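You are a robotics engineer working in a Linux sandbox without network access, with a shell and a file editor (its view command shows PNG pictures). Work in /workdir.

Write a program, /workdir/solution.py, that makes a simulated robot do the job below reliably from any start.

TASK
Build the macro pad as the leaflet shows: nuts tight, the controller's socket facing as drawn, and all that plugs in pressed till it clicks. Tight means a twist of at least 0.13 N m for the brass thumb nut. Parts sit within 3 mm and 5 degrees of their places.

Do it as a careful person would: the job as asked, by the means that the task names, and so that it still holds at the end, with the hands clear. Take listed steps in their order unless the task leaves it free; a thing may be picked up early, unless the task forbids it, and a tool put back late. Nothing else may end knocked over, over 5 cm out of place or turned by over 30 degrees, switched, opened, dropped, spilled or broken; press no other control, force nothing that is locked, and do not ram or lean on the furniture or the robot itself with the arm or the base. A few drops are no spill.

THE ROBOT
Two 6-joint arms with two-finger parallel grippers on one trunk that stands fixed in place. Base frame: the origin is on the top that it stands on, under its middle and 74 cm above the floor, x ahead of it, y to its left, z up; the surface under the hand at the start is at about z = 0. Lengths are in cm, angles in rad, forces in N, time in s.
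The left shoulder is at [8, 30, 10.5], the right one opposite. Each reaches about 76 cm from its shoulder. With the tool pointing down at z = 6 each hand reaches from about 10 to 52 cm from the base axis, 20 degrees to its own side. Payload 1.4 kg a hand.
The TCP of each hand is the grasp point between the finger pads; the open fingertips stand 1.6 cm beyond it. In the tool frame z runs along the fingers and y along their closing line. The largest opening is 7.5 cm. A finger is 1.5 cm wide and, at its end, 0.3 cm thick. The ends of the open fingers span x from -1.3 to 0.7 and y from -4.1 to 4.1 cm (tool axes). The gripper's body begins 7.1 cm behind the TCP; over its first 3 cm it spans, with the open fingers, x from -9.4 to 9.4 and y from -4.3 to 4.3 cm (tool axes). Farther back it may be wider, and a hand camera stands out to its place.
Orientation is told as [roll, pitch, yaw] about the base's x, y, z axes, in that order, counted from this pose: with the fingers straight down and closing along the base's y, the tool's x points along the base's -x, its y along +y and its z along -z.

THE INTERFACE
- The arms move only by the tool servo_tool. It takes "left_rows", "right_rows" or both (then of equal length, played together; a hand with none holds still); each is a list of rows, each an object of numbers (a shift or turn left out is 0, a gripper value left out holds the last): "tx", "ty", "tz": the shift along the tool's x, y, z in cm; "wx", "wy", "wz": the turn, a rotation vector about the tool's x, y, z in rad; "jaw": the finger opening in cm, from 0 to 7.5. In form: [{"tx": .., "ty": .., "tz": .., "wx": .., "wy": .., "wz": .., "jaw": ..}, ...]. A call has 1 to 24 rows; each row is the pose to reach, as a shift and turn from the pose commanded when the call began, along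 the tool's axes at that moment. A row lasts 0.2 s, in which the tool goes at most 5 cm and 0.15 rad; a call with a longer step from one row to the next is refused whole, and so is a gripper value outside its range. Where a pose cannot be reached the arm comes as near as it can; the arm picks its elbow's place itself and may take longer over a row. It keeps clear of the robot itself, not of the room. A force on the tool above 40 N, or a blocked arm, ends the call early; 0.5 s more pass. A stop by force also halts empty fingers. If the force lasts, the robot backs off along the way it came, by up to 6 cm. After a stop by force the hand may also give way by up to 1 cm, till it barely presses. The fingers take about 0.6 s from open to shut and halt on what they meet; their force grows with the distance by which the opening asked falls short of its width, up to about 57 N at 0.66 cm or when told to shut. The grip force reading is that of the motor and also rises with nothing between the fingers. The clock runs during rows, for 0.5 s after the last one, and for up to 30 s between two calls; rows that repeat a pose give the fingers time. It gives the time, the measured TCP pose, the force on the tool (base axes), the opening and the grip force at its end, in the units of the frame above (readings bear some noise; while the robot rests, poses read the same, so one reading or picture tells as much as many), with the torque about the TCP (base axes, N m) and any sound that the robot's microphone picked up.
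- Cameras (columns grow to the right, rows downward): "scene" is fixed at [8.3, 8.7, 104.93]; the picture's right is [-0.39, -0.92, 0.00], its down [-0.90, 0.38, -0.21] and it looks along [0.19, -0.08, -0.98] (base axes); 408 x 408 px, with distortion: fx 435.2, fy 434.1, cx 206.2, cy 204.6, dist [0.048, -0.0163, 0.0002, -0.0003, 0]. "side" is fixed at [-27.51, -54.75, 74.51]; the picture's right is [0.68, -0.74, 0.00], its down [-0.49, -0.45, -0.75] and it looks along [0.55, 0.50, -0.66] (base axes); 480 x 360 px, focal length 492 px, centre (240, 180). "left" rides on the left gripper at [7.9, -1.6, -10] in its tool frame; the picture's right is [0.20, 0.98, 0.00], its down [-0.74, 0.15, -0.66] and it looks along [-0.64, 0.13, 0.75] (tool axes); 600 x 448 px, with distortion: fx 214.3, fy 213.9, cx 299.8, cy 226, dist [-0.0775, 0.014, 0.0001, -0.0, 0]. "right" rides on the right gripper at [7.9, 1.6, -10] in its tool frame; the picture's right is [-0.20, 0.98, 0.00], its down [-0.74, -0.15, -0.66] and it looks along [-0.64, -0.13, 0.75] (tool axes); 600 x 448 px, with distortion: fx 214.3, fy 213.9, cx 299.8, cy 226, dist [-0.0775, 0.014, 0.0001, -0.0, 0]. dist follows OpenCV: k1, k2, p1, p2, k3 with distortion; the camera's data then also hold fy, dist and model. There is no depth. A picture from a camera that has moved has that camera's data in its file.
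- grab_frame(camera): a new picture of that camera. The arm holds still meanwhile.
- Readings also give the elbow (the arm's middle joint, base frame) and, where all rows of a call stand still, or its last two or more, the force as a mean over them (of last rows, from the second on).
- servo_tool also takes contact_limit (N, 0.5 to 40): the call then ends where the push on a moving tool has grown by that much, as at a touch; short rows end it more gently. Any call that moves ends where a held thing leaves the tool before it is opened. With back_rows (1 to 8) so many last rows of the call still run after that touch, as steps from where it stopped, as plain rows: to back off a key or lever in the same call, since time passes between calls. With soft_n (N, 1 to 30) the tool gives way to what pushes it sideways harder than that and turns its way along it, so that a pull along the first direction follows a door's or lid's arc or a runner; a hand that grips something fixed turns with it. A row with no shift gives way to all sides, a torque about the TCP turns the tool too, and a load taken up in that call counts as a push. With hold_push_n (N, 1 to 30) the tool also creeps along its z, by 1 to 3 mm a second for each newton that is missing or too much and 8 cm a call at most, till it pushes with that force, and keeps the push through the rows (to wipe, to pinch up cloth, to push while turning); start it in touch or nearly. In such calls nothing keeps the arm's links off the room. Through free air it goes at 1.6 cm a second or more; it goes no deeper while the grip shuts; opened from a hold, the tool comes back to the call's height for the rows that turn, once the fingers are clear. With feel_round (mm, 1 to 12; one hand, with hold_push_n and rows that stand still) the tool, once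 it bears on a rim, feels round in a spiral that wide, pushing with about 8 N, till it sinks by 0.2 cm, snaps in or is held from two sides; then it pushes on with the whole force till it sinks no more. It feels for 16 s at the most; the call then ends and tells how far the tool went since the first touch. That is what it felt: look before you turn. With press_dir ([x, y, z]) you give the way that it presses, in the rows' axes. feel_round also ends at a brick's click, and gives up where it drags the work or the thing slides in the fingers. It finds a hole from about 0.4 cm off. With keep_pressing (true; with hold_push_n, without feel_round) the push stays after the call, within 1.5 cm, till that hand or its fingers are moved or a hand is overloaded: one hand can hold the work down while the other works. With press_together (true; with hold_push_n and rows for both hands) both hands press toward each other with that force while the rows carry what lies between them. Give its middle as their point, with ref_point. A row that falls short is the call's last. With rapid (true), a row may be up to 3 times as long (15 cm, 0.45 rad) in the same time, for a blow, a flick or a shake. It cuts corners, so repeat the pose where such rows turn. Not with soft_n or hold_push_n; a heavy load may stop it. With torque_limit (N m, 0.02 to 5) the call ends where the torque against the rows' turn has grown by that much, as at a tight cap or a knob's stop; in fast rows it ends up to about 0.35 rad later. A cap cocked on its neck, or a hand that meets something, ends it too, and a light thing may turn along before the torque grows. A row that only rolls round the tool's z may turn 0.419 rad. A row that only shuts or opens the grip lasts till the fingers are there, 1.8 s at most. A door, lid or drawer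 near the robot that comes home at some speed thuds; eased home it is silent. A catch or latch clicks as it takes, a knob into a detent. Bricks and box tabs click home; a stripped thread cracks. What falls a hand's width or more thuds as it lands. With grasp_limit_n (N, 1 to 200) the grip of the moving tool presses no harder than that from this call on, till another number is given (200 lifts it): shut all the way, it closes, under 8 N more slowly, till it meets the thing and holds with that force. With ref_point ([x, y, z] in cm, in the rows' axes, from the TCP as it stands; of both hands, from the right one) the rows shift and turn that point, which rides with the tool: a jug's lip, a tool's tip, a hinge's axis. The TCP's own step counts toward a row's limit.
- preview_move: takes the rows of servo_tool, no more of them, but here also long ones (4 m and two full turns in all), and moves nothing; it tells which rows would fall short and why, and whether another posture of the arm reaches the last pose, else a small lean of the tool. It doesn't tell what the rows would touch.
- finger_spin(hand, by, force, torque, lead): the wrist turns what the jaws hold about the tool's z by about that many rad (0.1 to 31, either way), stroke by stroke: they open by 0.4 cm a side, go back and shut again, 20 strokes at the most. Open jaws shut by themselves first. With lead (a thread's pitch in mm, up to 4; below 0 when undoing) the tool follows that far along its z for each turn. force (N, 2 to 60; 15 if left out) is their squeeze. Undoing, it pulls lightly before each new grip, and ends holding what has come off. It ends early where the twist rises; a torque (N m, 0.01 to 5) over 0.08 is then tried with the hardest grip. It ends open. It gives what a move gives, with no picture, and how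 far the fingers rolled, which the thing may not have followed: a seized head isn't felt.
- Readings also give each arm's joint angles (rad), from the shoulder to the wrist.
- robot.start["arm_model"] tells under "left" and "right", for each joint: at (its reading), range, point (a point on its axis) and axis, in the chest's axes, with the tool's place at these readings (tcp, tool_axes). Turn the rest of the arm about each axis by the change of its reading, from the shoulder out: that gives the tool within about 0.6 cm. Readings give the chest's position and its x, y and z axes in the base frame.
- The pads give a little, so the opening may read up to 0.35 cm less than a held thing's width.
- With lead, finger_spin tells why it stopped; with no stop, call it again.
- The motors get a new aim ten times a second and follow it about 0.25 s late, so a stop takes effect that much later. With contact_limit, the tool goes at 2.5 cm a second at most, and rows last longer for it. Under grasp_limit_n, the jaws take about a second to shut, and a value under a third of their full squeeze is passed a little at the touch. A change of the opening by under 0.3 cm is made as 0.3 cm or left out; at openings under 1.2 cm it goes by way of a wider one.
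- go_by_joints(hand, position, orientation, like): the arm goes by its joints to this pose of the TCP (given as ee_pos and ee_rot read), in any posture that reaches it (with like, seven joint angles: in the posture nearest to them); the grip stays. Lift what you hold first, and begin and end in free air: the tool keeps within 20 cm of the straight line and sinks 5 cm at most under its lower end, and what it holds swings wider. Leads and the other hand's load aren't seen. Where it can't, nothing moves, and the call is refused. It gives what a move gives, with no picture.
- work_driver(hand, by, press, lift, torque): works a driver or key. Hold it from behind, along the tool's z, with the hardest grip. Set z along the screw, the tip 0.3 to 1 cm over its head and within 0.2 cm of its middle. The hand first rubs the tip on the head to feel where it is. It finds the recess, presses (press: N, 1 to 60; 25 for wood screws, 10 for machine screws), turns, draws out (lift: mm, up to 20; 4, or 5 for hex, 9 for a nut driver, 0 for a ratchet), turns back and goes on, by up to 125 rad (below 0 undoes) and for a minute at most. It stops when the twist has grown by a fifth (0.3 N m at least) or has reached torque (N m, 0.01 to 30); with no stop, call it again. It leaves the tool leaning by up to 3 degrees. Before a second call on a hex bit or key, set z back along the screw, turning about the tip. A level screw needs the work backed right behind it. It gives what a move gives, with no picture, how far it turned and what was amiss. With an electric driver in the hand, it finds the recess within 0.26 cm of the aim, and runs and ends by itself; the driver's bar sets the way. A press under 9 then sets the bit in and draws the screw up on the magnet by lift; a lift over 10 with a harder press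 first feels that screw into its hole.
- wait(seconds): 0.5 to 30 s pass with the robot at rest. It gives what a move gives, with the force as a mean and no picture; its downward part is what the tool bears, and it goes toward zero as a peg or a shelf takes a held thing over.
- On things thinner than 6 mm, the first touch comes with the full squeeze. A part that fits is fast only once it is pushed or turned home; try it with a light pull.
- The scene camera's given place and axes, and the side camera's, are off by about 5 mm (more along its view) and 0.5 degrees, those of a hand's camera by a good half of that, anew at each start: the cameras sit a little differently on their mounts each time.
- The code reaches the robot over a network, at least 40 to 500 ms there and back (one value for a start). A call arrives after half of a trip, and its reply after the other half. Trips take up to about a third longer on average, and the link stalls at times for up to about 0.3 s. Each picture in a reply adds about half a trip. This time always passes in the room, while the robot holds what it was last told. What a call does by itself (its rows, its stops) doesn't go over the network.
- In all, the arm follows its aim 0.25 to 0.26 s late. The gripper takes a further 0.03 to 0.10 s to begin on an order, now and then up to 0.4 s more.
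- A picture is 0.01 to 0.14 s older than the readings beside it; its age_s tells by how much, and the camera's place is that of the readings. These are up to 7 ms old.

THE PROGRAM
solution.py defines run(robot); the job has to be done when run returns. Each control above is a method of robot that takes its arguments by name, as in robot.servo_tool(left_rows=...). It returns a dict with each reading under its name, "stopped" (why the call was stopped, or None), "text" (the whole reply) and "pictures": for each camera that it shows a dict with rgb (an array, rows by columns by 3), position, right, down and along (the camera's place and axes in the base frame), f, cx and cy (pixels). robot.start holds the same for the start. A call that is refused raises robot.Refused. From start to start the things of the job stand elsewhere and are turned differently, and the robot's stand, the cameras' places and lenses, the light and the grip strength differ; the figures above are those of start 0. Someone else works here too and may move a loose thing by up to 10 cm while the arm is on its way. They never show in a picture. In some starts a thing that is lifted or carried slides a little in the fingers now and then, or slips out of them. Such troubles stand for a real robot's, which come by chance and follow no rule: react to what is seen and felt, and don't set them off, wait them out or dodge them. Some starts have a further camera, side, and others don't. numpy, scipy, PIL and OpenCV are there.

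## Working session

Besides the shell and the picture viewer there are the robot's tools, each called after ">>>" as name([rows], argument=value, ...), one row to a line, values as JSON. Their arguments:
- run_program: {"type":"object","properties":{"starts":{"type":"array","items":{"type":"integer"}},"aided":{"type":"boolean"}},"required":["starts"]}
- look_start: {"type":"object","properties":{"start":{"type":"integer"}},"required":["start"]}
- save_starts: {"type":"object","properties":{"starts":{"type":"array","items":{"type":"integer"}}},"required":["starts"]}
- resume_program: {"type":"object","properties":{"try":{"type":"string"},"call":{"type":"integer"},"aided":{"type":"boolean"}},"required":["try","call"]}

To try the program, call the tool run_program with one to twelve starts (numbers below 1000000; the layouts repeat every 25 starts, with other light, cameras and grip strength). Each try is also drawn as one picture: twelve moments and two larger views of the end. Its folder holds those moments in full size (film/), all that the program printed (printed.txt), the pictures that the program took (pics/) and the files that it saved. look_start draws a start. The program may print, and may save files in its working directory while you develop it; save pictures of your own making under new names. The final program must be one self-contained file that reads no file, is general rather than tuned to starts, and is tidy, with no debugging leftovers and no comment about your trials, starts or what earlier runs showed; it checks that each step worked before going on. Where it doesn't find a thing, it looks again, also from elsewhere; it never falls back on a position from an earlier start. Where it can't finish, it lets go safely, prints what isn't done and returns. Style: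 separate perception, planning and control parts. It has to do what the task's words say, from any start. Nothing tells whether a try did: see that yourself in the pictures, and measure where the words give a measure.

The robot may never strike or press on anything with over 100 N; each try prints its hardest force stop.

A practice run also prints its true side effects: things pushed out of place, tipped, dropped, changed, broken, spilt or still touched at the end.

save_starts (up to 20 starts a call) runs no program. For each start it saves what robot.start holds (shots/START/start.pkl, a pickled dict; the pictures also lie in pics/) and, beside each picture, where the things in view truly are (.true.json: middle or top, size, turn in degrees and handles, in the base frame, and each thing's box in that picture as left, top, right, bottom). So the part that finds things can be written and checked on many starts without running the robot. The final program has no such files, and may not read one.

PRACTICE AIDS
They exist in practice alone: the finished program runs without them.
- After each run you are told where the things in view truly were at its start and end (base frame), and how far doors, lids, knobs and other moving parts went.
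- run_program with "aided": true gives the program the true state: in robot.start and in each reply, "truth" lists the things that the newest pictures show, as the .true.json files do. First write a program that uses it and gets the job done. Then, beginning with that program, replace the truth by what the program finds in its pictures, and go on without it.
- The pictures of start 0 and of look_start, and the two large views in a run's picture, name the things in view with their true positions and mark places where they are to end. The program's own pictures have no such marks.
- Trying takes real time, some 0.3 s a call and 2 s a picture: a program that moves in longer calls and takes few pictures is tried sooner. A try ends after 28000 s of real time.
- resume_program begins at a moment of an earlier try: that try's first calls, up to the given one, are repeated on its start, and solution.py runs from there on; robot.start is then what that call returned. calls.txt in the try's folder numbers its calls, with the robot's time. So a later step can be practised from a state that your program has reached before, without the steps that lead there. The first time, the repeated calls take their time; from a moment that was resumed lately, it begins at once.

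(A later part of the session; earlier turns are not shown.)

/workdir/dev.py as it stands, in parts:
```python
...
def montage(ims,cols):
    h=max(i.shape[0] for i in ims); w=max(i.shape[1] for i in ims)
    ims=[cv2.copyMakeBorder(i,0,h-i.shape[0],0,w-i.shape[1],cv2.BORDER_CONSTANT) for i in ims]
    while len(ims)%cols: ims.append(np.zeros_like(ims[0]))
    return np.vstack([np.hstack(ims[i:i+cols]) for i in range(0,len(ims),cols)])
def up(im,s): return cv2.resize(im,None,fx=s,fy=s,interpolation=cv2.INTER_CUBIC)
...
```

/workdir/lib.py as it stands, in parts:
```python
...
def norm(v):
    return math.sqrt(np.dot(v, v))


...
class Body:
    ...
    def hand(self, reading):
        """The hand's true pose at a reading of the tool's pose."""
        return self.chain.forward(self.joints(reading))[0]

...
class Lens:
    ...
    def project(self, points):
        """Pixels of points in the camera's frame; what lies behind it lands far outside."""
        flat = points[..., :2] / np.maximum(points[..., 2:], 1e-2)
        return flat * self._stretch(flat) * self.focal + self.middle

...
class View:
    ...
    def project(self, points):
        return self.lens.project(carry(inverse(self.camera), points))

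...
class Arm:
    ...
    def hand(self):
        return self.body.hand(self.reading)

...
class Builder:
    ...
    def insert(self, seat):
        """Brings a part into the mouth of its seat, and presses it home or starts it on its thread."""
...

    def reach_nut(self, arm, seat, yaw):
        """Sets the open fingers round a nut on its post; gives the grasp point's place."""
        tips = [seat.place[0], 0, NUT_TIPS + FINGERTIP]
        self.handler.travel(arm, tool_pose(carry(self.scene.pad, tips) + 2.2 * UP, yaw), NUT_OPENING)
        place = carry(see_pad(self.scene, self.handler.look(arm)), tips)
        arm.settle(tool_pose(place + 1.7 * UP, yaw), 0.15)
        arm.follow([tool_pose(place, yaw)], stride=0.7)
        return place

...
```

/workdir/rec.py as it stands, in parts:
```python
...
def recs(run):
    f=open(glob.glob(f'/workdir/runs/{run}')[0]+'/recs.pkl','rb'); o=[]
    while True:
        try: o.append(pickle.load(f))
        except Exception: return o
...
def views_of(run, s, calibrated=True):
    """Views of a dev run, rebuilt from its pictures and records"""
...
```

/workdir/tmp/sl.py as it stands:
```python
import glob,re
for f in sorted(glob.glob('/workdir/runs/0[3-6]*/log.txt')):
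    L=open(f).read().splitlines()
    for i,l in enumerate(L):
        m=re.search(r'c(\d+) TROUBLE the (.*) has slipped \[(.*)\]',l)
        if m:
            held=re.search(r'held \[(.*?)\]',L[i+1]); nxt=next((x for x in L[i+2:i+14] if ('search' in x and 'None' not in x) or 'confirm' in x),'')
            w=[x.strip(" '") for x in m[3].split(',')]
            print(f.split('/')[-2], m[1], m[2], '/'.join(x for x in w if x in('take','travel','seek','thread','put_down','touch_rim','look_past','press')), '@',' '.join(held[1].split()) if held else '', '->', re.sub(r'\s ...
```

```bash
cd /workdir && cat src/55_grasps.py
```

```text
# ================================================================ planning: grasps

HARDEST = 200.0
PLATE_GRIP = 15.0
PLATE_BITE = 0.5          # how far the fingertips reach past the middle of a plate's edge, if the table lets them
STEEP = 0.45              # the most that a hand rolls to take a plate that leans on something
NUT_OPENING = 3.2
ALONG, ACROSS = (0.0, math.pi), (math.pi / 2, -math.pi / 2)      # the hand's yaws at which its fingers close along v, along u
PITCHES = (0.0, -0.2, 0.2, -0.4, 0.4, -0.55, 0.55, -0.7, 0.7)
ROLLS = (-0.2, 0.2, -0.3, 0.3, -0.38, 0.38)

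# For fitting a part: how high over its foot the fingertips end, and the hand's yaws that leave the fingers room on the pad.
FITTING = {NUT: (0.4, ()), KNOB: (0.5, ALONG), CONTROLLER: (0.8, ACROSS), DISPLAY: (0.42, ALONG),
           **{part: (0.77, ALONG) for part in SWITCHES.values()}, **{part: (0.35, ALONG) for part in CAPS.values()}}


class Grasp:
    """A way to hold a thing."""

    def __init__(self, tips, yaw, pitch, width, gap, cost, force=HARDEST, fitting=True, touching=False, first=None, play=0.0, roll=0.0):
        sideways = flat_pose(*tips, yaw) @ pose(rotation([roll, 0, 0]))
        self.hand = sideways @ tool_pose([0, 0, 0], 0, pitch) @ shifted(z=-FINGERTIP)      # in the thing's frame
        self.yaw, self.cost, self.force = yaw, cost + 3 * abs(pitch) + 5 * abs(roll), force
        self.width, self.opening = width, width + gap
        self.play = play              # how much narrower the thing gets if it turns between the fingers
        self.fitting = fitting        # whether the thing can be built in as it is held
        self.touching = touching      # whether the fingertips are set on something before they shut
        self.first = first or self    # a wider grasp that first squares the thing up between the fingers
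        self.way = self.hand[:3, 2] / self.hand[2, 2]      # along which the hand comes and goes, for each cm of height
        self.righting = None          # how a toppled thing is turned before it is put down

    @property
    def slanting(self):
        return norm(self.way[:2]) > 0.1

    def put(self, place):
        """The pose in which the thing is put down at a place."""
        return place if self.righting is None else place @ self.righting

    def over(self, frame, height=0.0):
        """The hand's pose at a thing with this pose, or on its way there."""
        return frame @ shifted(*height * self.way) @ self.hand

    def descent(self, frame):
        return [self.first.over(frame, height) for height in (2.6, 1.4, 0)]

    def sweep(self):
        """Points in the hand's frame that the fingers' ends take up as they come down open and shut, and the gripper's heel."""
        across = (self.width / 2 + 0.35, self.opening / 2 + 0.1, self.opening / 2 + 0.45)
        along = ((-0.6, 1.4), (0, 1.4), (0.65, 1.4), (-1.2, 0.7), (0.7, 0.7), (-2.4, -0.7), (-0.8, -0.7), (0.7, -0.7), (-3.3, -1.8))
        heel = [(-9.5, y, -5.4) for y in (-4.3, -1.4, 1.4, 4.3)]
        return np.array([(x, side * y, z) for x, z in along for y in across for side in (-1, 1)] + heel)


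def leaning_tips(yaw, pitch, spot=(0, 0)):
    """Where the fingertips of a leaning hand end to hold a small part at a spot: clear of the table, and a little past it."""
    return np.r_[spot + 0.6 * tool_pose([0, 0, 0], yaw, pitch)[:2, 2], 0.3 + 0.55 * abs(pitch)]


def fingertips(opening):
    return np.vstack([finger_corners(opening, side)[:4] for side in (-1, 1)])


def plate_grasps(plate, frame, floor):
    """Ways to take a plate: by its long edges, an open one also by one rail, and the circuit board also by its encoder.

    The floor tells how high what lies under the plate is at some points.
    """
    grasps, heavy, lean = [], plate is BASE, math.asin(frame[2, 1])
    for yaw, pitch, u, roll in itertools.product(ALONG, PITCHES, (0, -1, 1) if heavy else (0, -1.6, 1.6, -3.2, 3.2, -4.8, 4.8),
                                                 (0, -lean / 2, -lean) if 0.1 < abs(lean) < STEEP and not heavy else (0,)):
        tips = (PLATE_BITE + HALF_WIDTH * abs(math.sin(roll))) * tool_pose([0, 0, 0], yaw, pitch)[:3, 2]
        grasps.append(Grasp(tips, yaw, pitch, 2 * HALF_WIDTH * math.cos(roll) - 0.05, 1.25, (1.0 if heavy else 0.3) * abs(u) + 8 * abs(roll),
                            HARDEST if heavy else PLATE_GRIP))
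        upright = pose(rotation([roll, 0, 0]), [u, 0, -plate.thickness / 2])
        grasps[-1].hand, grasps[-1].way = upright @ grasps[-1].hand, upright[:3, 2]
    if plate in (SPACER, TOP_FRAME) and abs(lean) < 0.1:
        grasps += [Grasp([u, v, -plate.thickness / 2 - PLATE_BITE], yaw, pitch, 0.75, 1.25, 3.8 + 0.3 * abs(u), fitting=False)
                   for u, v, yaw, pitch in itertools.product((0, -2, 2), (-2.4, 2.4), ALONG, PITCHES[:5])]
    tips = np.array([[carry(frame @ grasp.hand, fingertips(opening)) for opening in (grasp.opening, grasp.width)] for grasp in grasps])
    piled = plate is BOARD and frame[2, 3] > STICK_TOP and tilt_of(frame) < 0.1      # by its edges, a plate under it would come too
    for grasp, (opened, shut) in zip(grasps, (tips[..., 2] - floor(tips)).min(-1)):
        rise = max(-opened, -shut, 0)
        grasp.hand = shifted(*rise * grasp.way / (frame[2, :3] @ grasp.way)) @ grasp.hand
        grasp.touching = opened + rise < 0.15
        grasp.cost += (2 if grasp.touching else 9) * rise + 4 * (rise > PLATE_BITE + 0.05 or piled)
    if plate is BOARD and abs(lean) < STEEP:
        grasps += [Grasp([KNOB_U, 0, 0.17 + 0.4 * abs(pitch)], yaw, pitch, 1.15, 1.2, 0.8)
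                   for yaw in ALONG + ACROSS for pitch in (0, -0.2, 0.2, -0.4)]
    return grasps


def toppled_grasps(form):
    """Ways to take a toppled part.  To right it, the hand leans one way as it takes it and the other way as it puts it down."""
    body = next(carry(form.lie, solid) for solid, paint in form.solids if paint == OWN)
    middle, (length, width) = (body.min(0) + body.max(0)) / 2, 2 * form.half_sizes - 0.12
    sides = [(yaw, [middle[0], 0], width, 0.0) for yaw in ALONG] + [(yaw, [0, 0], length, 0.6) for yaw in ACROSS if form.whole is not DISPLAY]
    grasps = [Grasp(leaning_tips(yaw, pitch, spot), yaw, pitch, span, 1.1, 2 * play, fitting=False, play=play)
              for yaw, spot, span, play in sides for pitch in PITCHES]
    for yaw, extra in itertools.product(ALONG, (0, 0.12, -0.12, 0.25, -0.25)):
        lean = form.roll / 2 + extra
        tips = middle - 0.2 * np.array([math.sin(lean), 0, math.cos(lean)])
        tips[2] = max(tips[2], 0.15 + 0.6 * math.sin(lean))
        grasps.append(Grasp(tips, yaw, lean * math.cos(yaw), width, 1.1, 6 * abs(extra) - 3 * lean, fitting=False))
        grasps[-1].righting = form.righting
    return grasps


@functools.cache
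def part_grasps(part, cramped):
    """Ways to take a small part: upright ones with which it can be fitted, and any with which it can be moved.

    In a cramped place the hand may also lean sideways.
    """
    if part not in PARTS:
        return toppled_grasps(part)
    grasps, tips = [], [0, 0, FITTING[part][0]]
    for yaw in ALONG + ACROSS if part.turns else np.arange(-11, 13) * math.pi / 12:
        width = 2 * part.half_sizes[0 if yaw in ACROSS else 1] - 0.12
        tippy = part is DISPLAY and yaw in ACROSS      # it stands on a narrow plug, and a push from the side topples it
        if part is CONTROLLER and yaw in ACROSS:       # by the header on its board
            grasps.append(Grasp(tips, yaw, 0, 0.89, 0.5, 0, touching=True, first=Grasp([0, 0, 0.35], yaw, 0, width, 1.0, 0, PLATE_GRIP)))
        elif part is not CONTROLLER and not tippy:
            flange = 0.09 * (part in SWITCHES.values())      # a switch is held above it
            grasps.append(Grasp(tips, yaw, 0, width - flange, 1.0 + flange, 0))
        sides = [(yaw, width - 0.07, 4.0, 0) if tippy else (yaw, width, 0.3 * width, 0)]
        if part.turns == 4:                            # or askew, even by two corners
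            sides += [(yaw + skew, share * width, 1.0 + abs(skew), (share - 1) * width)
                      for skew, share in ((0.35, 1.25), (-0.35, 1.25), (math.pi / 4, 1.38))]
        grasps += [Grasp(leaning_tips(turn, pitch), turn, pitch, span, 1.1, cost, fitting=False, play=play)
                   for turn, span, cost, play in sides for pitch in PITCHES]
        for pitch, roll in itertools.product((0, 0.2, 0.4, 0.55), ROLLS if cramped and not tippy else ()):
            height = 0.15 + 0.55 * pitch + 1.7 * abs(roll)
            if height + abs(roll) < part.top - 0.05:
                grasps.append(Grasp([0, 0, height], yaw, pitch, width + 0.1, 1.0, 1.0, fitting=False, play=0.1, roll=roll))
    return grasps


# ================================================================ planning: moves

BRUSH = 0.45        # by which the balls that stand for an arm are larger than it is
CRAMPED = 11.0      # from an arm's foot, within which a hand may have to lean out to take something

Move = collections.namedtuple("Move", "cost body grasp thing frame target")
Shove = collections.namedtuple("Shove", "cost body hands drag")


def any_landing(body, grasp):
    return [(0.0, None)]


def upright_landing(body, grasp):
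    return [(0.0, None)] * (grasp.righting is not None)


def anywhere(place):
    return True


class Planner:
    """Chooses the arm, the grasp and the place for each move.

    Where a thing may go is given as its landings: a function of an arm's body and a grasp that lists (cost, pose).
    """

    def __init__(self, room, bodies, permits):
        self.room, self.scene, self.bodies = room, room.scene, bodies
        self.permits = permits      # asks the robot whether it lets a hand get to a move's grasp
        self.tried = []             # poses in which a hand has gone for something
        self.barred = []            # arms' bodies, each with a pose that its hand has no way to
        self.shunned = []           # poses in which a hand could not put something down

    def foot_distance(self, frame):
        return min(norm(frame[:2, 3] - body.chain.foot) for body in self.bodies)

    def others(self):
        """For each arm's body, the balls of the other arm as it waits."""
        postures = {body: body.posture(self.room.parking(body), 0) for body in self.bodies}
        return {body: np.vstack([other.arm_balls(postures[other]), other.hand_balls(postures[other])])
                for body, other in zip(self.bodies, self.bodies[::-1])}

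    def strain(self, body, hand, opening, load=NO_LOAD, way=UP):
        """The cost of working with the hand in this pose and of coming there; infinite where that can't be done."""
        gap, higher = self.room.clearance(body, hand, opening, load, self.others[body]), shifted(*3.5 * way) @ hand
        if gap > -BRUSH:
            gap = min(gap, self.room.clearance(body, higher, opening, load, self.others[body]))
        if gap <= -BRUSH:
            return math.inf
        slack = min(body.slack(body.posture(place, 0)).min() for place in (hand, higher))
        return 1.5 * max(1.5 - gap, 0) + 6 * (gap < 0) + 4 * max(0.2 - slack, 0) if slack > 0.04 else math.inf

    def obstruction(self, thing, frame, grasps):
        """For each grasp on a thing at this pose, the cost of what is or may be in the fingers' way."""
        points = np.array([carry(frame @ grasp.hand, grasp.sweep()) for grasp in grasps])
        struck = np.maximum(points[..., 2], 0) < self.scene.heights(points, 0.15, (thing,))
        unsure = (points[..., 2] < 1.8) & ~self.scene.vacant(points)
        strange = unsure & (points[..., 2] < STICK_TOP + 0.1) & self.scene.occupied(points, thing, frame)
        return 0.05 * unsure.sum(1) + 0.35 * strange.sum(1) + 3.0 * struck.any(1) + 0.5 * struck.sum(1)

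    def repetition(self, hand):
        """The cost of going for something as a hand has before: with the fingers at the same spots, or in the same pose."""
        near = [old for old in self.tried if distance(hand, old) < 0.8 and abs(hand[:3, 1] @ old[:3, 1]) > 0.9]
        return sum(0.8 + 0.8 * (norm(turn_vector(inverse(hand) @ old)) < 0.15) for old in near)

    def moves(self, thing, frame, landings):
        """All the ways to take a thing at this pose to one of its landings."""
        def floor(points):
            tops = self.scene.heights(points, 0.1, (thing,) + PARTS)
            return tops * (tops < points[..., 2] + PLATE_BITE + 0.3)

        cramped = self.foot_distance(frame) < CRAMPED
        for grasp in plate_grasps(thing, frame, floor) if thing in LAYERS else part_grasps(thing, cramped):
            for body in self.bodies:
                if body.posture(frame @ grasp.hand) is not None:
                    cost, target = min(landings(body, grasp), key=lambda landing: landing[0], default=(math.inf, None))
                    if cost < math.inf:
                        cost += grasp.cost + self.strain(body, frame @ grasp.first.hand, grasp.first.opening, way=frame[:3, :3] @ grasp.way)
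                    if cost < math.inf:
                        yield Move(cost, body, grasp, thing, frame, target)

    def allowed(self, move):
        """Whether a move's grasp is not barred; close to the robot, the robot is asked."""
        hand = move.grasp.over(move.frame)
        if any(body is move.body and norm(twist_of(inverse(old) @ hand) * [1, 1, 1, 8, 8, 8]) < 0.7 for body, old in self.barred):
            return False
        if min(self.foot_distance(hand), norm(hand[:2, 3])) < 17 and not self.permits(move):
            self.barred.append((move.body, hand))
            return False
        return True

    def ranked(self, thing, frame, landings, each=1):
        """The safest of those moves that are allowed, so many for each arm at most, the very safest first."""
        moves, best = list(self.moves(thing, frame, landings)), []
        if moves:
            costs = self.obstruction(thing, frame, [move.grasp.first for move in moves])
            costs += [self.repetition(frame @ move.grasp.hand) for move in moves]
            moves = sorted((move._replace(cost=move.cost + cost) for move, cost in zip(moves, costs)), key=lambda move: move.cost)
        for move in moves:
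            if best and (each == 1 or move.cost > best[0].cost + 2.5):
                break
            if sum(other.body is move.body for other in best) < each and self.allowed(move):
                best.append(move)
        return best

    def viewpoints(self, body, lens, opening, thing, held, hand):
        """Poses near one over the pad from which the camera sees the pad past the plate in the hand, the best first."""
        plate, pad, load = self.scene.top, self.scene.pad, carry_balls(held, thing.balls)
        points = carry(self.scene.marks[plate].frame, plate.points)
        sides = ((plate.normals[:, 1] > 0.9, 25), (plate.normals[:, 1] < -0.9, 25), (np.abs(plate.normals[:, 0]) > 0.9, 8))
        free = cv2.erode(beside_gripper(lens, body, opening, carry(held, thing.corners)), np.ones((17, 17)), borderValue=0)
        back, options = pad[:3, 0] * np.sign(pad[:3, 0] @ hand[:3, 0]), []
        for along, across in itertools.product((2.5, 5.0, 0.0), (6.5, -6.5, 8.0, -8.0, 5.0, -5.0)):
            spot = raised(body, shifted(*along * back + across * pad[:3, 1]) @ hand, 7.5)
            gap, camera = self.room.clearance(body, spot, opening, load, self.others[body]), spot @ body.camera_in_hand()
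            if gap > 0 and carry(spot, load[:, :3])[:, 2].min() > PAD_TOP + 0.8:
                shown = sample(free, lens.project(carry(inverse(camera), points)), cv2.INTER_NEAREST, cv2.BORDER_CONSTANT)
                worth = shown * np.minimum(level_sharpness(lens, camera, points) / 10, 1) ** 2
                options.append((sum(min(worth[side].sum() / enough, 1) for side, enough in sides)
                                + 0.3 * min(gap, 1.5) - 0.03 * distance(spot, hand), spot))
        return [spot for _, spot in sorted(options, key=lambda option: -option[0])]

    def stack_landings(self, plate, pad):
        """A plate's poses on the stack, in the pad's frame."""
        def landings(body, grasp):
            tips, bed = carry(grasp.hand, fingertips(grasp.width)), LAYER_TOP[plate] - plate.thickness
            under = -plate.thickness - tips[np.abs(tips[:, 1]) < HALF_WIDTH - 0.05, 2]      # how far the fingers reach in under it
            for turn in (np.eye(4), HALF_TURN)[:plate.turns] if grasp.fitting and (bed + under < POST_TOP - 0.7).all() else ():
                target = shifted(z=LAYER_TOP[plate]) @ turn
                hand = pad @ target @ grasp.hand
                cost = self.strain(body, shifted(z=0.7) @ hand, grasp.opening)
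                if cost < math.inf:
                    points = carry(shifted(z=0.4) @ hand, grasp.sweep())
                    yield cost + 3.0 * (points[:, 2] < self.scene.heights(points, 0.15, (plate, self.scene.top, BASE))).any(), target
        return landings

    def stroke(self, body, seat, pad):
        """The least and the greatest yaw between which a hand can turn a nut."""
        place = carry(pad, seat.place + [0, 0, 0.5 + FINGERTIP])
        away = place[:2] - body.chain.foot
        yaws = math.atan2(away[1], away[0]) + np.arange(-1.95, 2.0, 0.15)
        easy = [self.strain(body, tool_pose(place, yaw), NUT_OPENING) < 1.4 for yaw in yaws]
        runs = [[yaw for yaw, _ in run] for good, run in itertools.groupby(zip(yaws, easy), lambda pair: pair[1]) if good]
        run = max(runs, key=len, default=[0.0])
        spare = max(run[-1] - run[0] - 2.9, 0) / 2
        return run[0] + spare, run[-1] - spare

    def approaches(self, body, seat, pad):
        """The yaws on the pad at which a hand can serve a seat, each with its cost."""
        if seat.part is NUT:
            low, high = self.stroke(body, seat, pad)
            return [(4 / (high - low) - 1.3, high - yaw_of(pad))] if high - low > 1.4 else []
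        tips = seat.place + [0, 0, FITTING[seat.part][0] + FINGERTIP]
        costs = [(self.strain(body, pad @ tool_pose(tips, yaw), 3.5), yaw) for yaw in FITTING[seat.part][1]]
        return [(cost + 0.3 * (yaw != 0), yaw) for cost, yaw in costs if cost < math.inf]

    def seat_landings(self, seat, pad):
        """A small part's poses in its seat, in the pad's frame."""
        approaches, turns = {body: self.approaches(body, seat, pad) for body in self.bodies}, seat.part.turns

        def landings(body, grasp):
            return [(cost, flat_pose(*seat.place, yaw - grasp.yaw)) for cost, yaw in approaches[body]
                    if grasp.fitting and (turns == 0 or abs(wrapped(yaw - grasp.yaw, 2 * math.pi / turns)) < 0.1)]
        return landings

    def crowds(self, pad):
        """Whether a pad that stands here is where a hand has to lean out to take a part from beside its arm's foot."""
        offsets = [(frame, frame[:2, 3] - body.chain.foot) for thing, frame in self.scene.things() if thing in PARTS for body in self.bodies]
        return any(over(BASE, pad, frame[:3, 3] + np.r_[9 * unit(away), 0], 7.5)[0] for frame, away in offsets if norm(away) < CRAMPED - 1.2)

    def hardship(self, pad, enough=math.inf):
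        """The cost of the worst of the work on a pad that stands here, or of the first that costs enough."""
        worst = 2.0 * (self.crowds(pad) or min(body.foot_gap(carry(pad, BASE.points)).min() for body in self.bodies) < 5.5)
        for seat in NUT_SEATS + [PLUG_SEATS[i] for i in (0, 2, 5, -1)]:
            if worst < enough:
                costs = [cost for body in self.bodies for cost, _ in self.approaches(body, seat, pad)]
                worst = max(worst, min(costs, default=math.inf))
        return worst

    def pad_on(self, base):
        """The pad's frame on a base at this pose, turned the way that is less work."""
        def work(pad):
            jobs = [(plate, self.stack_landings(plate, pad)) for plate in (BOARD, SWITCH_PLATE)]
            jobs.append((CONTROLLER, self.seat_landings(PLUG_SEATS[0], pad)))
            known = [(thing, self.scene.whereabouts(thing), landings) for thing, landings in jobs]
            return self.hardship(pad) + sum(min([move.cost for move in self.moves(*job)] + [4.0 if job[0] in LAYERS else 1.5])
                                            for job in known if job[1] is not None)
        return min((levelled(base, 0), levelled(base, 0) @ HALF_TURN), key=work)

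    def free_places(self, thing, frame, margin):
        """Poses on the table with bare table all round, the handiest first."""
        grid = Grid(1.0, (0, 48), (self.scene.table_end, self.scene.kit_end))
        points = grid.points(0.7)
        free = self.scene.vacant(points) | over(thing, frame, points, 1.0)[0] & (frame[2, 3] < thing.rest + 0.3)
        free = (free & (self.scene.heights(points, 0.5, (thing,) if thing in LAYERS else ()) == 0)).astype(np.uint8)
        reach = np.min([np.abs(np.linalg.norm(points[..., :2] - body.chain.foot, axis=-1) - 28) for body in self.bodies], 0)
        costs = 0.05 * np.maximum(reach - 5, 0) + 0.04 * np.linalg.norm(points[..., :2] - frame[:2, 3], axis=-1)
        costs += 0.15 * np.maximum(18 - np.hypot(grid.x, grid.y), 0) + 0.1 * np.maximum(self.scene.table_end + 12 - grid.y, 0)
        window, places = Grid(1.0, (-13, 14), (-13, 14)).points(0), []
        for turn in np.arange(-11, 13) * math.pi / 12 if thing in LAYERS else np.arange(-5, 7) * math.pi / 6:
            yaw = yaw_of(frame) + turn
            footprint = over(thing, flat_pose(yaw=yaw), window, margin)[0].astype(np.uint8)
            cells = np.argwhere(cv2.erode(free, footprint, borderValue=0))
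            places += [(costs[i, j] + 0.1 * abs(turn), i, j, yaw) for i, j in cells if thing in LAYERS or i % 2 == j % 2 == 0]
        return [flat_pose(grid.x[i, j], grid.y[i, j], thing.rest, yaw) for _, i, j, yaw in sorted(places)]

    def shelves(self, thing):
        """A plate's poses on top of the loose plates that are needed after it."""
        later = LAYERS[LAYERS.index(thing) + 1:] if thing in LAYERS[1:] else ()
        return [mark.frame @ shifted(z=thing.thickness) @ turn for plate, mark in self.scene.marks.items() for turn in (np.eye(4), HALF_TURN)
                if plate in later and not plate.fittings and tilt_of(mark.frame) < 0.03 and self.scene.lying_on(plate) is None]

    def onto_table(self, holds, useful):
        """The first of these moves of a thing that can end on a free place of the table that is useful; None if none can."""
        thing, frame = holds[0].thing, holds[0].frame
        roomy, tight = (self.free_places(thing, frame, margin) for margin in ((1.6, 1.0) if thing in LAYERS else (2.6, 1.8)))
        useless = np.full((1, 4, 4), math.inf)
        for most, places in ((1.0, roomy), (1.0, tight), (1.0, self.shelves(thing)), (2.2, roomy + tight)):
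            for place in places:
                if (np.abs(useless - place) < [0.2, 0.2, 0.2, 1.5]).all((1, 2)).any():
                    continue
                for move in holds:
                    hand, load = move.grasp.put(place) @ move.grasp.hand, carry_balls(inverse(move.grasp.hand), thing.balls)
                    if all(distance(hand, old) > 5 for old in self.shunned) and self.strain(move.body, hand, move.grasp.opening, load) < most:
                        if useful(place):
                            return move._replace(target=move.grasp.put(place))
                        useless = np.vstack([useless, [place]])
                        break
        return None

    def aside(self, thing, frame, useful, landings=any_landing):
        """A move that puts a thing on a free place of the table that is useful; None if there is none."""
        holds = self.ranked(thing, frame, landings, 2)
        return self.onto_table(holds, useful) if holds else None

    def leads_to(self, thing, landings):
        """Tells of a place whether a thing can be taken from there straight to one of its landings."""
        return lambda place: any(move.cost < 1.5 for move in self.moves(thing, place, landings))

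    def inward(self, thing, frame):
        """A move that brings a thing nearer to where both hands reach; None if there is none."""
        return self.aside(thing, frame, lambda place: abs(place[1, 3]) < abs(frame[1, 3]) - 4 and 18 < place[0, 3] < 36)

    def next_move(self, thing, frame, landings):
        """The next move on a thing's way to one of its landings, and whether it is the last."""
        moves = self.ranked(thing, frame, landings)
        if moves and moves[0].cost < 3.2:
            return moves[0], True
        relay = self.aside(thing, frame, self.leads_to(thing, landings))
        if moves and (relay is None or relay.cost + 1.5 > moves[0].cost):
            return moves[0], True
        return relay or self.inward(thing, frame), False

    def clearing(self, thing, frame):
        """A move that gets a plate out of the way, or a toppled part nearer to standing upright; None if there is none."""
        if thing not in LAYERS:
            return self.aside(thing, frame, anywhere, upright_landing) or self.aside(thing, frame, self.leads_to(thing, upright_landing))
        handy = self.scene.top and self.aside(thing, frame, self.leads_to(thing, self.stack_landings(thing, self.scene.pad)))
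        return handy or self.aside(thing, frame, anywhere)

    def shove(self, plate, frame, bodies):
        """How shut fingers free a plate that leans on something or lies hard by it; None if none of these arms can do that.

        They push its upper edge off what it leans on, are set on it and drag it away.
        """
        def crossing(side):
            away = -side * unit(frame[:3, 1] * [1, 1, 0])
            line = carry(frame, [0, side * HALF_WIDTH, 0]) + np.outer(np.arange(-7, 20) / 4, away)
            return line, self.scene.heights(line, 1.2, (plate,) + PARTS), away

        line, tops, away = max(map(crossing, (-1, 1)), key=lambda way: way[0][0, 2] + way[1][:7].max())
        end = 11 + np.argmin(tops[11:])
        low, edge = tops[:end + 1].max() + 0.3, frame[2, 3] + HALF_WIDTH * abs(frame[2, 1])
        spots = [(*line[0, :2], low), (*line[end, :2], low)] if edge > low + 0.3 else [(*line[end, :2], edge + 0.5)]
        drag, shoves = away * (5.4 if plate in (SPACER, TOP_FRAME) else 2.0), []
        for body, yaw, pitch in itertools.product(bodies, ALONG, PITCHES):
            hands = [tool_pose(spot, yaw_of(frame) + yaw, pitch) @ shifted(z=-FINGERTIP) for spot in spots]
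            cost = max(self.strain(body, hand, 0.0) for hand in (hands[0], shifted(*drag - UP * spots[-1][2]) @ hands[-1]))
            shoves.append(Shove(cost + 3 * abs(pitch) + self.repetition(hands[0]), body, hands, drag))
        return min((shove for shove in shoves if shove.cost < math.inf), key=lambda shove: shove.cost, default=None)

    def outward(self, part, frame):
        """A move that takes a small part away from an arm's foot; None if there is none."""
        return self.aside(part, frame, lambda place: self.foot_distance(place) > CRAMPED + 6)

    def resiting(self, base):
        """A move that brings the base to where the hands can work better; None if it had best stay."""
        def hardship(place):
            return min(self.hardship(levelled(place, 0) @ turn) for turn in (np.eye(4), HALF_TURN))

        here = hardship(base) if tilt_of(base) < 0.035 and base[2, 3] < BASE.rest + 0.3 else math.inf
        if here < 1.5:
            return None
        move = self.aside(BASE, base, lambda place: self.hardship(levelled(place, 0), 0.8) < 0.8)
        return move if move or here < math.inf else self.aside(BASE, base, lambda place: hardship(place) < math.inf)


class SeatSearch:
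    """Where a seat may be, given the places at which the part has dipped before and those at which it has not sunk."""

    def __init__(self, middle, dips):
        span = np.arange(-0.7, 0.71, 0.03)
        self.places = np.stack(np.meshgrid(span, span), -1) + middle
        guesses = [(middle, 0.08), (middle, 0.18)] + [(dip, 0.07) for dip in dips]
        self.chance = sum(np.exp(-((self.places - place) ** 2).sum(-1) / (2 * spread ** 2)) / spread ** 2 for place, spread in guesses)

    def missed(self, place):
        self.chance *= 1 - 0.85 * np.exp(-(np.linalg.norm(self.places - place, axis=-1) / 0.1) ** 4)

    def best(self):
        return self.places.reshape(-1, 2)[cv2.GaussianBlur(self.chance, (0, 0), 2.5).argmax()]
```

```bash
cd /workdir && cat src/50_room.py
```

```text
# ================================================================ planning: ways through the air

# The trunk between the arms, as balls (x, y, z, radius).
MAST = np.array([(0, 0, 0, 6.2), (0, 0, 3.5, 6.2), (0, 0, 8, 4.8), (0, 0, 12, 3.8)]
                + [(-0.25 * (z - 12), 0, z, 3.4) for z in range(16, 50, 4)], float)
BENCH_GAPS = (2.6, 4.4)           # from the table's right edge to the bench beside it: at the near end, and farther on
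BENCH_PIPE = (3.7, 8.3, 1.1)      # a pipe along the bench: gap, z, radius
LEAFLET_SLOPE = 1.08
CRUISE = 8.6          # the grasp point's height between places
DETOURS = ((), (30.0,), (22.0,), (26.0, 0.8), (32.0, 0.4), (20.0, 0.4))      # inner radius, fan
NO_LOAD = np.zeros((0, 4))


def ball_gaps(first, second):
    return np.linalg.norm(first[:, None, :3] - second[:, :3], axis=-1) - first[:, None, 3] - second[:, 3]


def carry_balls(frame, balls):
    return np.c_[carry(frame, balls[:, :3]), balls[:, 3]]


def finger_balls(opening):
    slices = ((0, 0.15, 1.0, 0.6), (0, 0.3, -0.4, 0.8), (-1.5, 0.3, -0.5, 0.8), (-0.3, 0.6, -2.3, 1.2), (-2.4, 0.6, -2.3, 1.2),
              (-0.6, 0.8, -3.9, 1.5), (-3, 0.8, -4, 1.8), (-0.8, 1.0, -5.5, 1.7), (-4.6, 1.0, -5.7, 1.7))
    return np.array([(x, side * (opening / 2 + y), z, radius) for x, y, z, radius in slices for side in (-1, 1)])


class Room:
    """What the arms have to keep clear of."""

    def __init__(self, scene):
        self.scene = scene

    def margin(self, balls):
        """The least gap between these balls and the furniture, the leaflets and the trunk."""
        x, y, z, radius = balls.T
        beyond = self.scene.table_end - y
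        gaps = [np.interp(x, (10, 14), BENCH_GAPS) - beyond - radius, ball_gaps(balls, MAST),
                np.hypot(BENCH_PIPE[0] - beyond, BENCH_PIPE[1] - z) - BENCH_PIPE[2] - radius]
        if x.max() > 35:
            feet, places = self.scene.leaflets.T[:, :, None]
            front = (feet - x) * math.sin(LEAFLET_SLOPE) + z * math.cos(LEAFLET_SLOPE)
            gaps.append(np.hypot(np.maximum(front, 0), np.maximum(np.abs(y - places) - 0.2 - 0.09 * z, 0)) - radius)
        return min(gap.min() for gap in gaps)

    def headroom(self, balls):
        """The least gap between these balls and the things on the table."""
        low = balls[balls[:, 2] - balls[:, 3] < 6]
        return (low[:, 2] - low[:, 3] - np.maximum(self.scene.heights(low[:, :3], 1.5), 1.2)).min() if len(low) else math.inf

    def clearance(self, body, hand, opening=WIDE_OPEN, load=NO_LOAD, others=NO_LOAD):
        """The least gap of an arm with its hand at this pose to the room, to itself and to other balls."""
        joints = body.posture(hand, 0.015)
        if joints is None:
            return -math.inf
        links, gripper = body.arm_balls(joints), body.hand_balls(joints)
        moving = np.vstack([gripper[:-2], carry_balls(hand, np.vstack([finger_balls(opening), load]))])
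        whole = np.vstack([moving, gripper[-2:], links[11:]])
        return min(self.margin(whole), self.headroom(gripper), ball_gaps(moving, links[:10]).min(),
                   ball_gaps(whole, others).min(initial=99) - 1.0)

    def above(self, body, hand, height, *bulk):
        """A pose over another at about this height: straight above it if that is clear, else a little aside."""
        def worth(option):
            return min(self.clearance(body, option, *bulk), 1.5) - 0.15 * distance(option, hand) - 0.3 * max(height - option[2, 3], 0)

        straight = raised(body, hand, height)
        if worth(straight) > 1.0:
            return straight
        aside = [raised(body, shifted(*shift) @ hand, height) for reach in (2.5, 5.0) for shift in disc(reach, 0)[::3]]
        return max([straight] + aside, key=worth)

    def parking(self, body):
        """Where a hand waits."""
        for bearing in np.sign(body.chain.foot[1]) * np.radians([45, 30, 15, 0]):
            hand = tool_pose([*(body.chain.foot + 22 * np.array([math.cos(bearing), math.sin(bearing)])), 11], bearing)
            if self.clearance(body, hand) > 3.5:
                break
        return hand


def raised(body, hand, height):
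    """The pose above another at this height; where the arm can't get there, as high as it can."""
    for level in np.arange(height, hand[2, 3], -1.0):
        higher = body.leaning(shifted(z=level - hand[2, 3]) @ hand, 0.2)
        if higher is not None:
            return higher
    return hand


def sweep(body, start, end, inner=None, fan=math.pi):
    """Poses from one pose to another round the arm's foot, by way of an inner radius within a fan if one is given."""
    def polar(hand):
        away = hand[:2, 3] - body.chain.foot
        bearing = math.atan2(away[1], away[0])
        return np.array([norm(away), bearing, hand[2, 3], wrapped(hand_yaw(hand) - bearing)])

    marks = [polar(start), polar(end)]
    leans = [pose(rotation(-UP * hand_yaw(hand)) @ hand[:3, :3]) for hand in (start, end)]
    if inner is not None:
        marks[1:1] = [np.r_[inner, np.clip(mark[1], -fan, fan), max(mark[2], CRUISE), mark[3]] for mark in marks]
    legs = [max(math.hypot(b[0] - a[0], (b[1] - a[1]) * max(a[0], b[0]), b[2] - a[2]) / 4.0,
                abs(b[1] + b[3] - a[1] - a[3]) / 0.135, abs(b[3] - a[3]) / 0.2, 1e-3) for a, b in zip(marks, marks[1:])]
    count = math.ceil(max(sum(legs), norm(turn_vector(inverse(leans[0]) @ leans[1])) / 0.1))
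    stations, path = np.cumsum([0] + legs) / sum(legs), []
    for share in np.arange(1, count) / count:
        reach, bearing, height, turn = (np.interp(share, stations, values) for values in np.array(marks).T)
        spot = body.chain.foot + reach * np.array([math.cos(bearing), math.sin(bearing)])
        hand = flat_pose(*spot, height, bearing + turn) @ blend(*leans, share)
        leant = body.leaning(hand)
        path.append(hand if leant is None else leant)
    return path + [end]


def route(room, body, start, goal, opening=WIDE_OPEN, load=NO_LOAD, others=NO_LOAD):
    """Poses that lead up from the start, across and down to the goal; None if no way is clear."""
    def clear(hand):
        return room.clearance(body, hand, opening, load, others)

    def sag(hand):
        return CRUISE - 3.6 - carry(hand, load[:, :3])[:, 2].min(initial=99)

    if clear(goal) < -0.5:
        return None
    first, last = (room.above(body, hand, CRUISE, opening, load, others) for hand in (start, goal))
    wanted, least = min(2.0, clear(first), clear(last)) - 0.4, min(0.0, clear(first), clear(last)) - 0.3
    ways = []
    for detour in DETOURS:
        path = sweep(body, first, last, *detour)
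        gap = min(clear(hand) for hand in path)
        droop = max(map(sag, path)) - max(sag(first), sag(last), 0)
        if gap > least and droop < 1.6:
            ways.append((max(wanted - gap, droop), [first] + path + [goal]))
            if ways[-1][0] <= 0:
                break
    return min(ways, key=lambda way: way[0], default=(0, None))[1]


class Survey:
    """Chooses the places to look from, so that the table is seen twice and from many postures."""

    GOOD = 4.5      # pixels per cm
    LEAST_GAIN = {"left": 4, "right": 14}      # cells

    def __init__(self, room, lens, variant, near=None):
        self.room, self.lens, self.variant, self.grid = room, lens, variant, Grid(2.0)
        self.points = self.grid.points(0.5)
        x, y = self.grid.x, self.grid.y
        wanted = (x > 1) & (x < 54) & (y < min(31, room.scene.kit_end + 7)) if near is None else np.hypot(x - near[0, 3], y - near[1, 3]) < 13
        wanted &= np.hypot(x, y) > 7
        self.wanted = {"left": wanted & (y > -6), "right": wanted & (y < 8)}
        self.seen = np.zeros(self.grid.shape)
        self.candidates, self.rolls = {}, {"left": [], "right": []}

    def concerns(self, body):
        return self.wanted[body.side].sum() > 20

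    def _cover(self, camera, clear):
        pixels = self.lens.project(carry(inverse(camera), self.points))
        steep = camera[2, 3] / np.linalg.norm(self.points - camera[:3, 3], axis=-1)
        return clear(pixels) & (level_sharpness(self.lens, camera, self.points) * steep > self.GOOD)

    def add(self, view):
        self.rolls[view.body.side].append(view.body.joints(view.reading)[5])
        self.seen += self._cover(view.camera, lambda pixels: view.shows(pixels, 12))

    def _prepare(self, body):
        free = cv2.erode(beside_gripper(self.lens, body, WIDE_OPEN), np.ones((25, 25)), borderValue=0)
        found = []
        for reach, bearing, turn, pitch in itertools.product(
                (17, 25, 33, 39), np.radians(np.arange(-100, 101, 20) + 7 * self.variant % 20), (-1.7, -0.85, 0, 0.85, 1.7), (0.25, 0)):
            spot = body.chain.foot + reach * np.array([math.cos(bearing), math.sin(bearing)])
            hand = tool_pose([*spot, 11.5], bearing + turn, pitch)
            joints = body.posture(hand, 0.06)
            if joints is not None:
                cover = self._cover(hand @ body.camera_in_hand(),
                                    lambda pixels: sample(free, pixels, cv2.INTER_NEAREST, cv2.BORDER_CONSTANT) > 0)
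                found.append((hand, joints, cover))
        return found

    def next_way(self, body, start, others):
        """The way to the pose that shows most of the wanted cells still unseen; None if none is worth it."""
        if body.side not in self.candidates:
            self.candidates[body.side] = self._prepare(body)
        need = np.select([self.seen == 0, self.seen == 1], [1.0, 0.3]) * self.wanted[body.side]
        need *= self.grid.y > self.room.scene.table_end
        options, here = self.candidates[body.side], body.chain.solve(start, stretch=True)
        gains = np.array([need[cover].sum() for _, _, cover in options])
        effort = np.array([1 + 0.12 * np.abs(joints - here).max()
                           + 0.3 * (np.abs(self.rolls[body.side] - joints[5]) < 0.6).sum() for _, joints, _ in options])
        for index in np.argsort(-gains / effort):
            hand = options[index][0]
            if gains[index] >= self.LEAST_GAIN[body.side] and self.room.clearance(body, hand, others=others) > 3.5:
                way = route(self.room, body, start, hand, others=others)
                if way is not None:
                    del options[index]
                    return way
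        return None
```

```bash
cd /workdir && cat > tmp/nutpics.py <<'E'
import sys; sys.path.insert(0,'/workdir')
from rec import *
run='066_start111'; V=views_of(run,111); R=recs(run); ims=[]
for i,r in enumerate(R):
    if r['where'] in ('inspect','take','let_go','recover','reach_nut','touch_rim') and 190<r['call']<545:
        nuts=[t for t in r['truth'] if 'nut' in t['name']]
        v=V[i]; 
        if not nuts: continue
        t=min(nuts,key=lambda t:norm(np.array(t['centre'])-v.hand[:3,3]))
        if norm(np.array(t['centre'])-v.hand[:3,3])>12: continue
        p=v.project(np.array([t['centre']]))[0].astype(int)
        im=v.raw[max(p[1]-36,0):p[1]+36,max(p[0]-36,0):p[0]+36,::-1]
        if im.shape[:2]!=(72,72): continue
        ims.append(cv2.putText(up(np.ascontiguousarray(im),3),f"c{r['call']} {r['where']} t{t['tilt']}",(3,14),0,.45,(0,255,255)))
print(len(ims)); cv2.imwrite('v/a.png',montage(ims[-24:],6))
E
python3 tmp/nutpics.py; python3 tmp/sl.py 2>/dev/null | grep -i nut | cut -c1-200; python3 tmp/sl.py 2>/dev/null | wc -l
```

```text
26
066_start111 467 nut touch_rim/travel @ 36.09 -31.33 7.12 -> 0 search nut 1 views: [ 37.95 -29.93 0. ] y-7 t0.0 tb [0.15 0.23 0.05] dy-0 tilt180
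51
```

View /workdir/v/a.png

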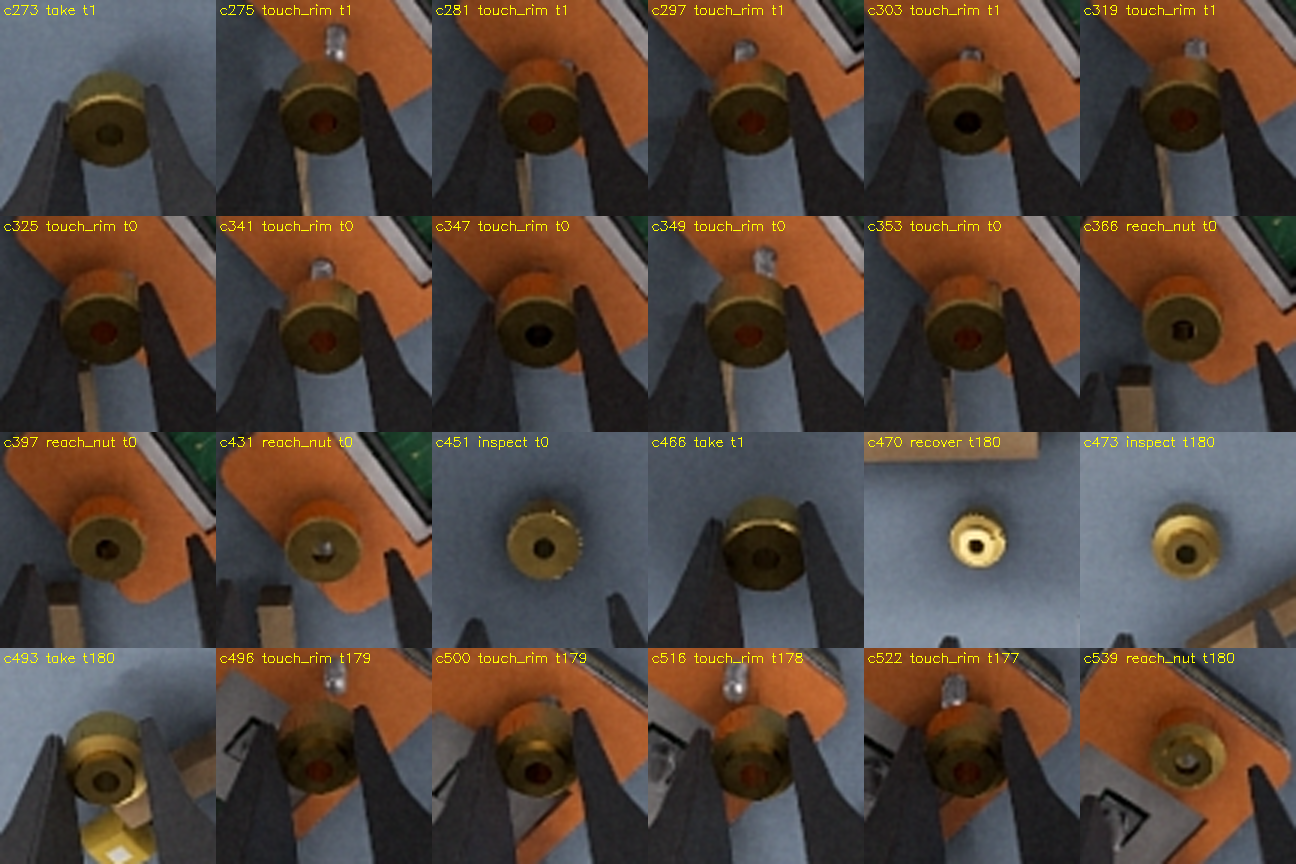

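```bash
cd /workdir && python3 tmp/sl.py 2>/dev/null | cut -c1-175 | sed 's/  */ /g' | tail -42; cat ck.py
```

```text
039_start19 236 display put_down/travel @ 32.71 -20.41 3.84 -> 9 search display 1 views: [ 28.97 -20.57 0. ] y4 t0.0 tb [-0.07 -0.03 0.01] dy0 tilt180
042_start13 126 circuit board take @ 10.98 10. 1.54 -> 9 search circuit board 1 views: [11.06 9.75 0.1 ] y147 t0.5 tb [0.25 0.24 0.08] dy0 tilt0
042_start21 663 yellow switch take @ 16.2 -27.11 3.33 -> 6 search yellow switch#0 1 views: [ 15.34 -24.74 0. ] y-127 t0.0 tb [-0.04 0.04 0.05] dy1 tilt74
042_start23 146 switch plate thread/look_past/travel @ 12.28 -13.08 8.19 -> 8 search switch plate 16 views: [ 12.16 -18.02 2.84] y171 t29.3 tb [ 0.03 -0.06 -0.01] dy1 tilt28
042_start23 200 switch plate thread/look_past/travel @ 11.54 -15.52 7.62 -> 9 search switch plate 3 views: [38.92 19.08 2.72] y81 t5.7 tb [-26.62 -37.27 -0.17] dy89 tilt34
042_start6 89 circuit board thread/look_past/travel @ 16. -30.08 4.32 -> search circuit board 1 views: [ 16.16 -29.64 0.25] y91 t0.6 tb [ 0.14 -0.05 -0.07] dy0 tilt0
046_start2 51 base put_down/travel @ 17.62 -14.45 4.74 -> search base 1 views: [ 17.76 -14.46 0.89] y35 t0.3 tb [ 0.14 -0.05 0. ] dy0 tilt0
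046_start21 186 switch plate take @ 25.07 4.6 4.95 -> 9 search switch plate 1 views: [25.2 4.67 1.57] y-89 t0.5 tb [ 0.1 0.03 -0.02] dy0 tilt0
046_start3 73 cork sheet thread @ 18.26 -12.89 4.26 -> search cork sheet 1 views: [ 15.77 -13.95 0.15] y-49 t32.8 tb [ 0.69 -0.08 1.84] dy-1 tilt39
059_start40 129 spacer thread/look_past/travel @ 38.96 -42.05 7.58 -> 2 search spacer 1 views: [ 36.1 -49.53 1.12] y90 t9.9 tb [-0.12 -0.07 -0.02] dy-0 tilt12
059_start43 190 top frame thread @ 26.97 -11.17 3.4 -> 3 search top frame 1 views: [ 30.59 -10.6 1.58] y94 t21.8 tb [0.17 0. 0.06] dy1 tilt22
059_start44 100 spacer take @ 41.92 -41.04 1.69 -> 3 search spacer 1 views: [ 43.34 -41.15 0.89] y89 t14.2 tb [0.19 0.05 0.01] dy-0 tilt14
059_start47 158 top frame thread/look_past/travel @ 33.42 9.71 8.39 -> 1 search top frame 1 views: [36.96 14.53 0.98] y99 t13.2 tb [ 0.21 0.06 -0.03] dy-0 tilt14
059_start47 701 blue switch touch_rim/travel @ 16.64 -12.01 5.88 -> 
059_start51 515 yellow switch take @ 33.74 -42.29 2.98 -> 8 search yellow switch 1 views: [ 33.81 -42.49 0. ] y42 t0.0 tb [-0.21 0.19 0.05] dy-1 tilt0
059_start51 654 green keycap put_down/travel @ 43.66 -14.51 7.27 -> 7 search green keycap 1 views: [ 52.78 -15.76 0. ] y28 t0.0 true ?
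062_start53 50 base take @ 12.01 -12.62 3.65 -> search base 1 views: [ 11.89 -12.92 0.89] y161 t0.2 tb [0.31 0.12 0. ] dy-1 tilt0
062_start53 93 cork sheet thread/look_past/travel @ 10.34 -16.35 7.2 -> search cork sheet 1 views: [ 12.5 -14.82 0.72] y-40 t5.1 tb [0.19 0.01 0.08] dy0 tilt7
062_start53 691 yellow switch touch_rim/travel @ 34.1 -36.27 6.49 -> 4 search yellow switch 1 views: [ 33.96 -38.33 0. ] y53 t0.0 tb [ 0.14 -0.07 0.05] dy0 tilt0
062_start64 168 top frame thread @ 22. -2. 4.59 -> 1 search top frame 1 views: [22.31 -6.09 1.38] y8 t24.1 tb [0. 0.03 0.05] dy1 tilt25
062_start64 1501 red switch touch_rim/travel @ 19.26 -1.75 4.88 -> 46 search red switch#1 16 views: [56.69 7.69 0. ] y120 t0.0 tb [-34.09 -9.79 1.55] dy-35 tilt129
062_start65 150 spacer thread/look_past/travel @ 28.26 -11.78 7.26 -> 3 search spacer 1 views: [ 30.88 -13.77 1.53] y-134 t11.4 tb [0.02 0.05 0.07] dy-0 tilt12
062_start65 522 controller touch_rim/travel @ 29.8 -11.98 6.03 -> 5 search controller 4 views: [ 31.17 -14.22 0. ] y173 t0.0 tb [-0.07 -0.18 0. ] dy-1 tilt0
062_start65 619 display put_down @ 29.93 -16.58 1.88 -> 2 search display#0 1 views: [ 30.11 -15.46 0. ] y87 t0.0 tb [-0.11 -0.14 0.01] dy-1 tilt45
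062_start68 212 top frame thread @ 27.12 -10.31 3.22 -> 5 search top frame 1 views: [ 31.35 -10.26 1.3 ] y90 t22.3 tb [ 0.1 -0.04 0.04] dy0 tilt22
062_start70 188 top frame thread/look_past/travel @ 19.9 -41.3 8.23 -> 1 search top frame 1 views: [ 23.3 -41.18 2.03] y-127 t0.2 tb [0.1 0.08 0.02] dy-0 tilt0
062_start72 204 top frame thread/look_past/travel @ 29.42 3.21 8.72 -> 7 search top frame 1 views: [34.06 8.48 0.92] y124 t13.9 tb [ 0.1 -0.1 0.03] dy0 tilt13
062_start72 231 top frame thread @ 19.05 -9.78 4.22 -> 4 search top frame 1 views: [ 19.03 -11.03 2.07] y172 t0.8 tb [-0.02 -0.07 -0.02] dy0 tilt0
062_start75 49 base take @ 16.73 -5.3 3.99 -> search base 1 views: [16.71 -5.49 0.88] y5 t0.5 tb [-0. -0.02 0.01] dy0 tilt0
065_start101 489 red switch take @ 29.09 -22.05 3.23 -> 2 search red switch 1 views: [ 28.93 -21.83 0. ] y36 t0.0 tb [-0.13 0.03 0.05] dy-1 tilt0
065_start83 1023 green switch seek @ 23.99 -9.94 2.52 -> 
065_start84 100 circuit board put_down @ 15.01 -42.93 1.91 -> 6 confirm [ 0.02 -0.01 -0.02 -0.21 0.15 -0.26] tb [ 0.29 -0.14 0.02] dy-1 tilt0 []
065_start87 627 red switch touch_rim/travel @ 17.36 -11.83 6.17 -> 0 search red switch 1 views: [ 16.16 -11.1 0. ] y46 t0.0 tb [-0.16 0.1 0.05] dy-2 tilt0
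065_start93 429 controller touch_rim/travel @ 33.33 -3.36 6.46 -> 2 search controller 1 views: [34.23 -3.09 0. ] y171 t0.0 tb [-0.23 -0.11 0. ] dy0 tilt0
065_start96 616 green switch take @ 21.05 -39.06 3.32 -> 9 search green switch 1 views: [ 21.13 -39.04 0. ] y59 t0.0 tb [-0.03 0.04 0.05] dy-0 tilt0
065_start96 831 knob touch_rim/travel @ 18.75 -11.3 6.78 -> 4 search knob 1 views: [15.78 -9.4 0. ] y-10 t0.0 true ?
066_start100 101 circuit board thread/look_past/travel @ 27.31 -21.67 7. -> 4 search circuit board 1 views: [ 29.48 -26.72 1.35] y-26 t1.6 tb [-0.06 0.03 0.13] dy0 tilt1
066_start107 151 spacer take @ 36.27 -50.72 3.95 -> 4 search spacer 1 views: [ 36.91 -50.44 0.98] y88 t14.4 tb [-0.03 0.14 -0.08] dy0 tilt14
066_start107 167 spacer take @ 36.16 -50.09 2.94 -> 0 search spacer 1 views: [ 37.03 -50.35 1.03] y88 t15.0 tb [-0.06 0.06 -0.13] dy0 tilt14
066_start108 933 yellow switch put_down @ 17.93 -2.91 0.36 -> 6 search yellow switch 1 views: [17.99 -3.09 0. ] y-7 t0.0 tb [-0.09 0.09 0.05] dy-1 tilt0
066_start111 467 nut touch_rim/travel @ 36.09 -31.33 7.12 -> 0 search nut 1 views: [ 37.95 -29.93 0. ] y-7 t0.0 tb [0.15 0.23 0.05] dy-0 tilt180
066_start99 163 top frame thread @ 19.1 -14.01 5.83 -> 6 search top frame 1 views: [ 20.87 -10.35 1.34] y155 t25.6 tb [-0.24 -0.09 0.19] dy0 tilt26
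from rec import *
import lib, gzip, time
def load(run, step):
    class U(pickle.Unpickler):
        def persistent_load(self, k): return None if k == 'robot' else NAMED[k]
        def find_class(self, m, n): return getattr(lib,n) if isinstance(getattr(lib,n.split('.')[0],None), type) and '.' not in n else super().find_class(m, n)
    return U(gzip.open(f'/workdir/runs/{run}/'+(f'step{step:02}' if step!='last' else 'last')+'.pkl.gz')).load()
def show(f): return f"{f[:3,3]} y{np.degrees(yaw_of(f)):.0f} t{np.degrees(tilt_of(f)):.1f}"
setattr(lib.Handler,'<lambda>',lib.Handler.permits)
```

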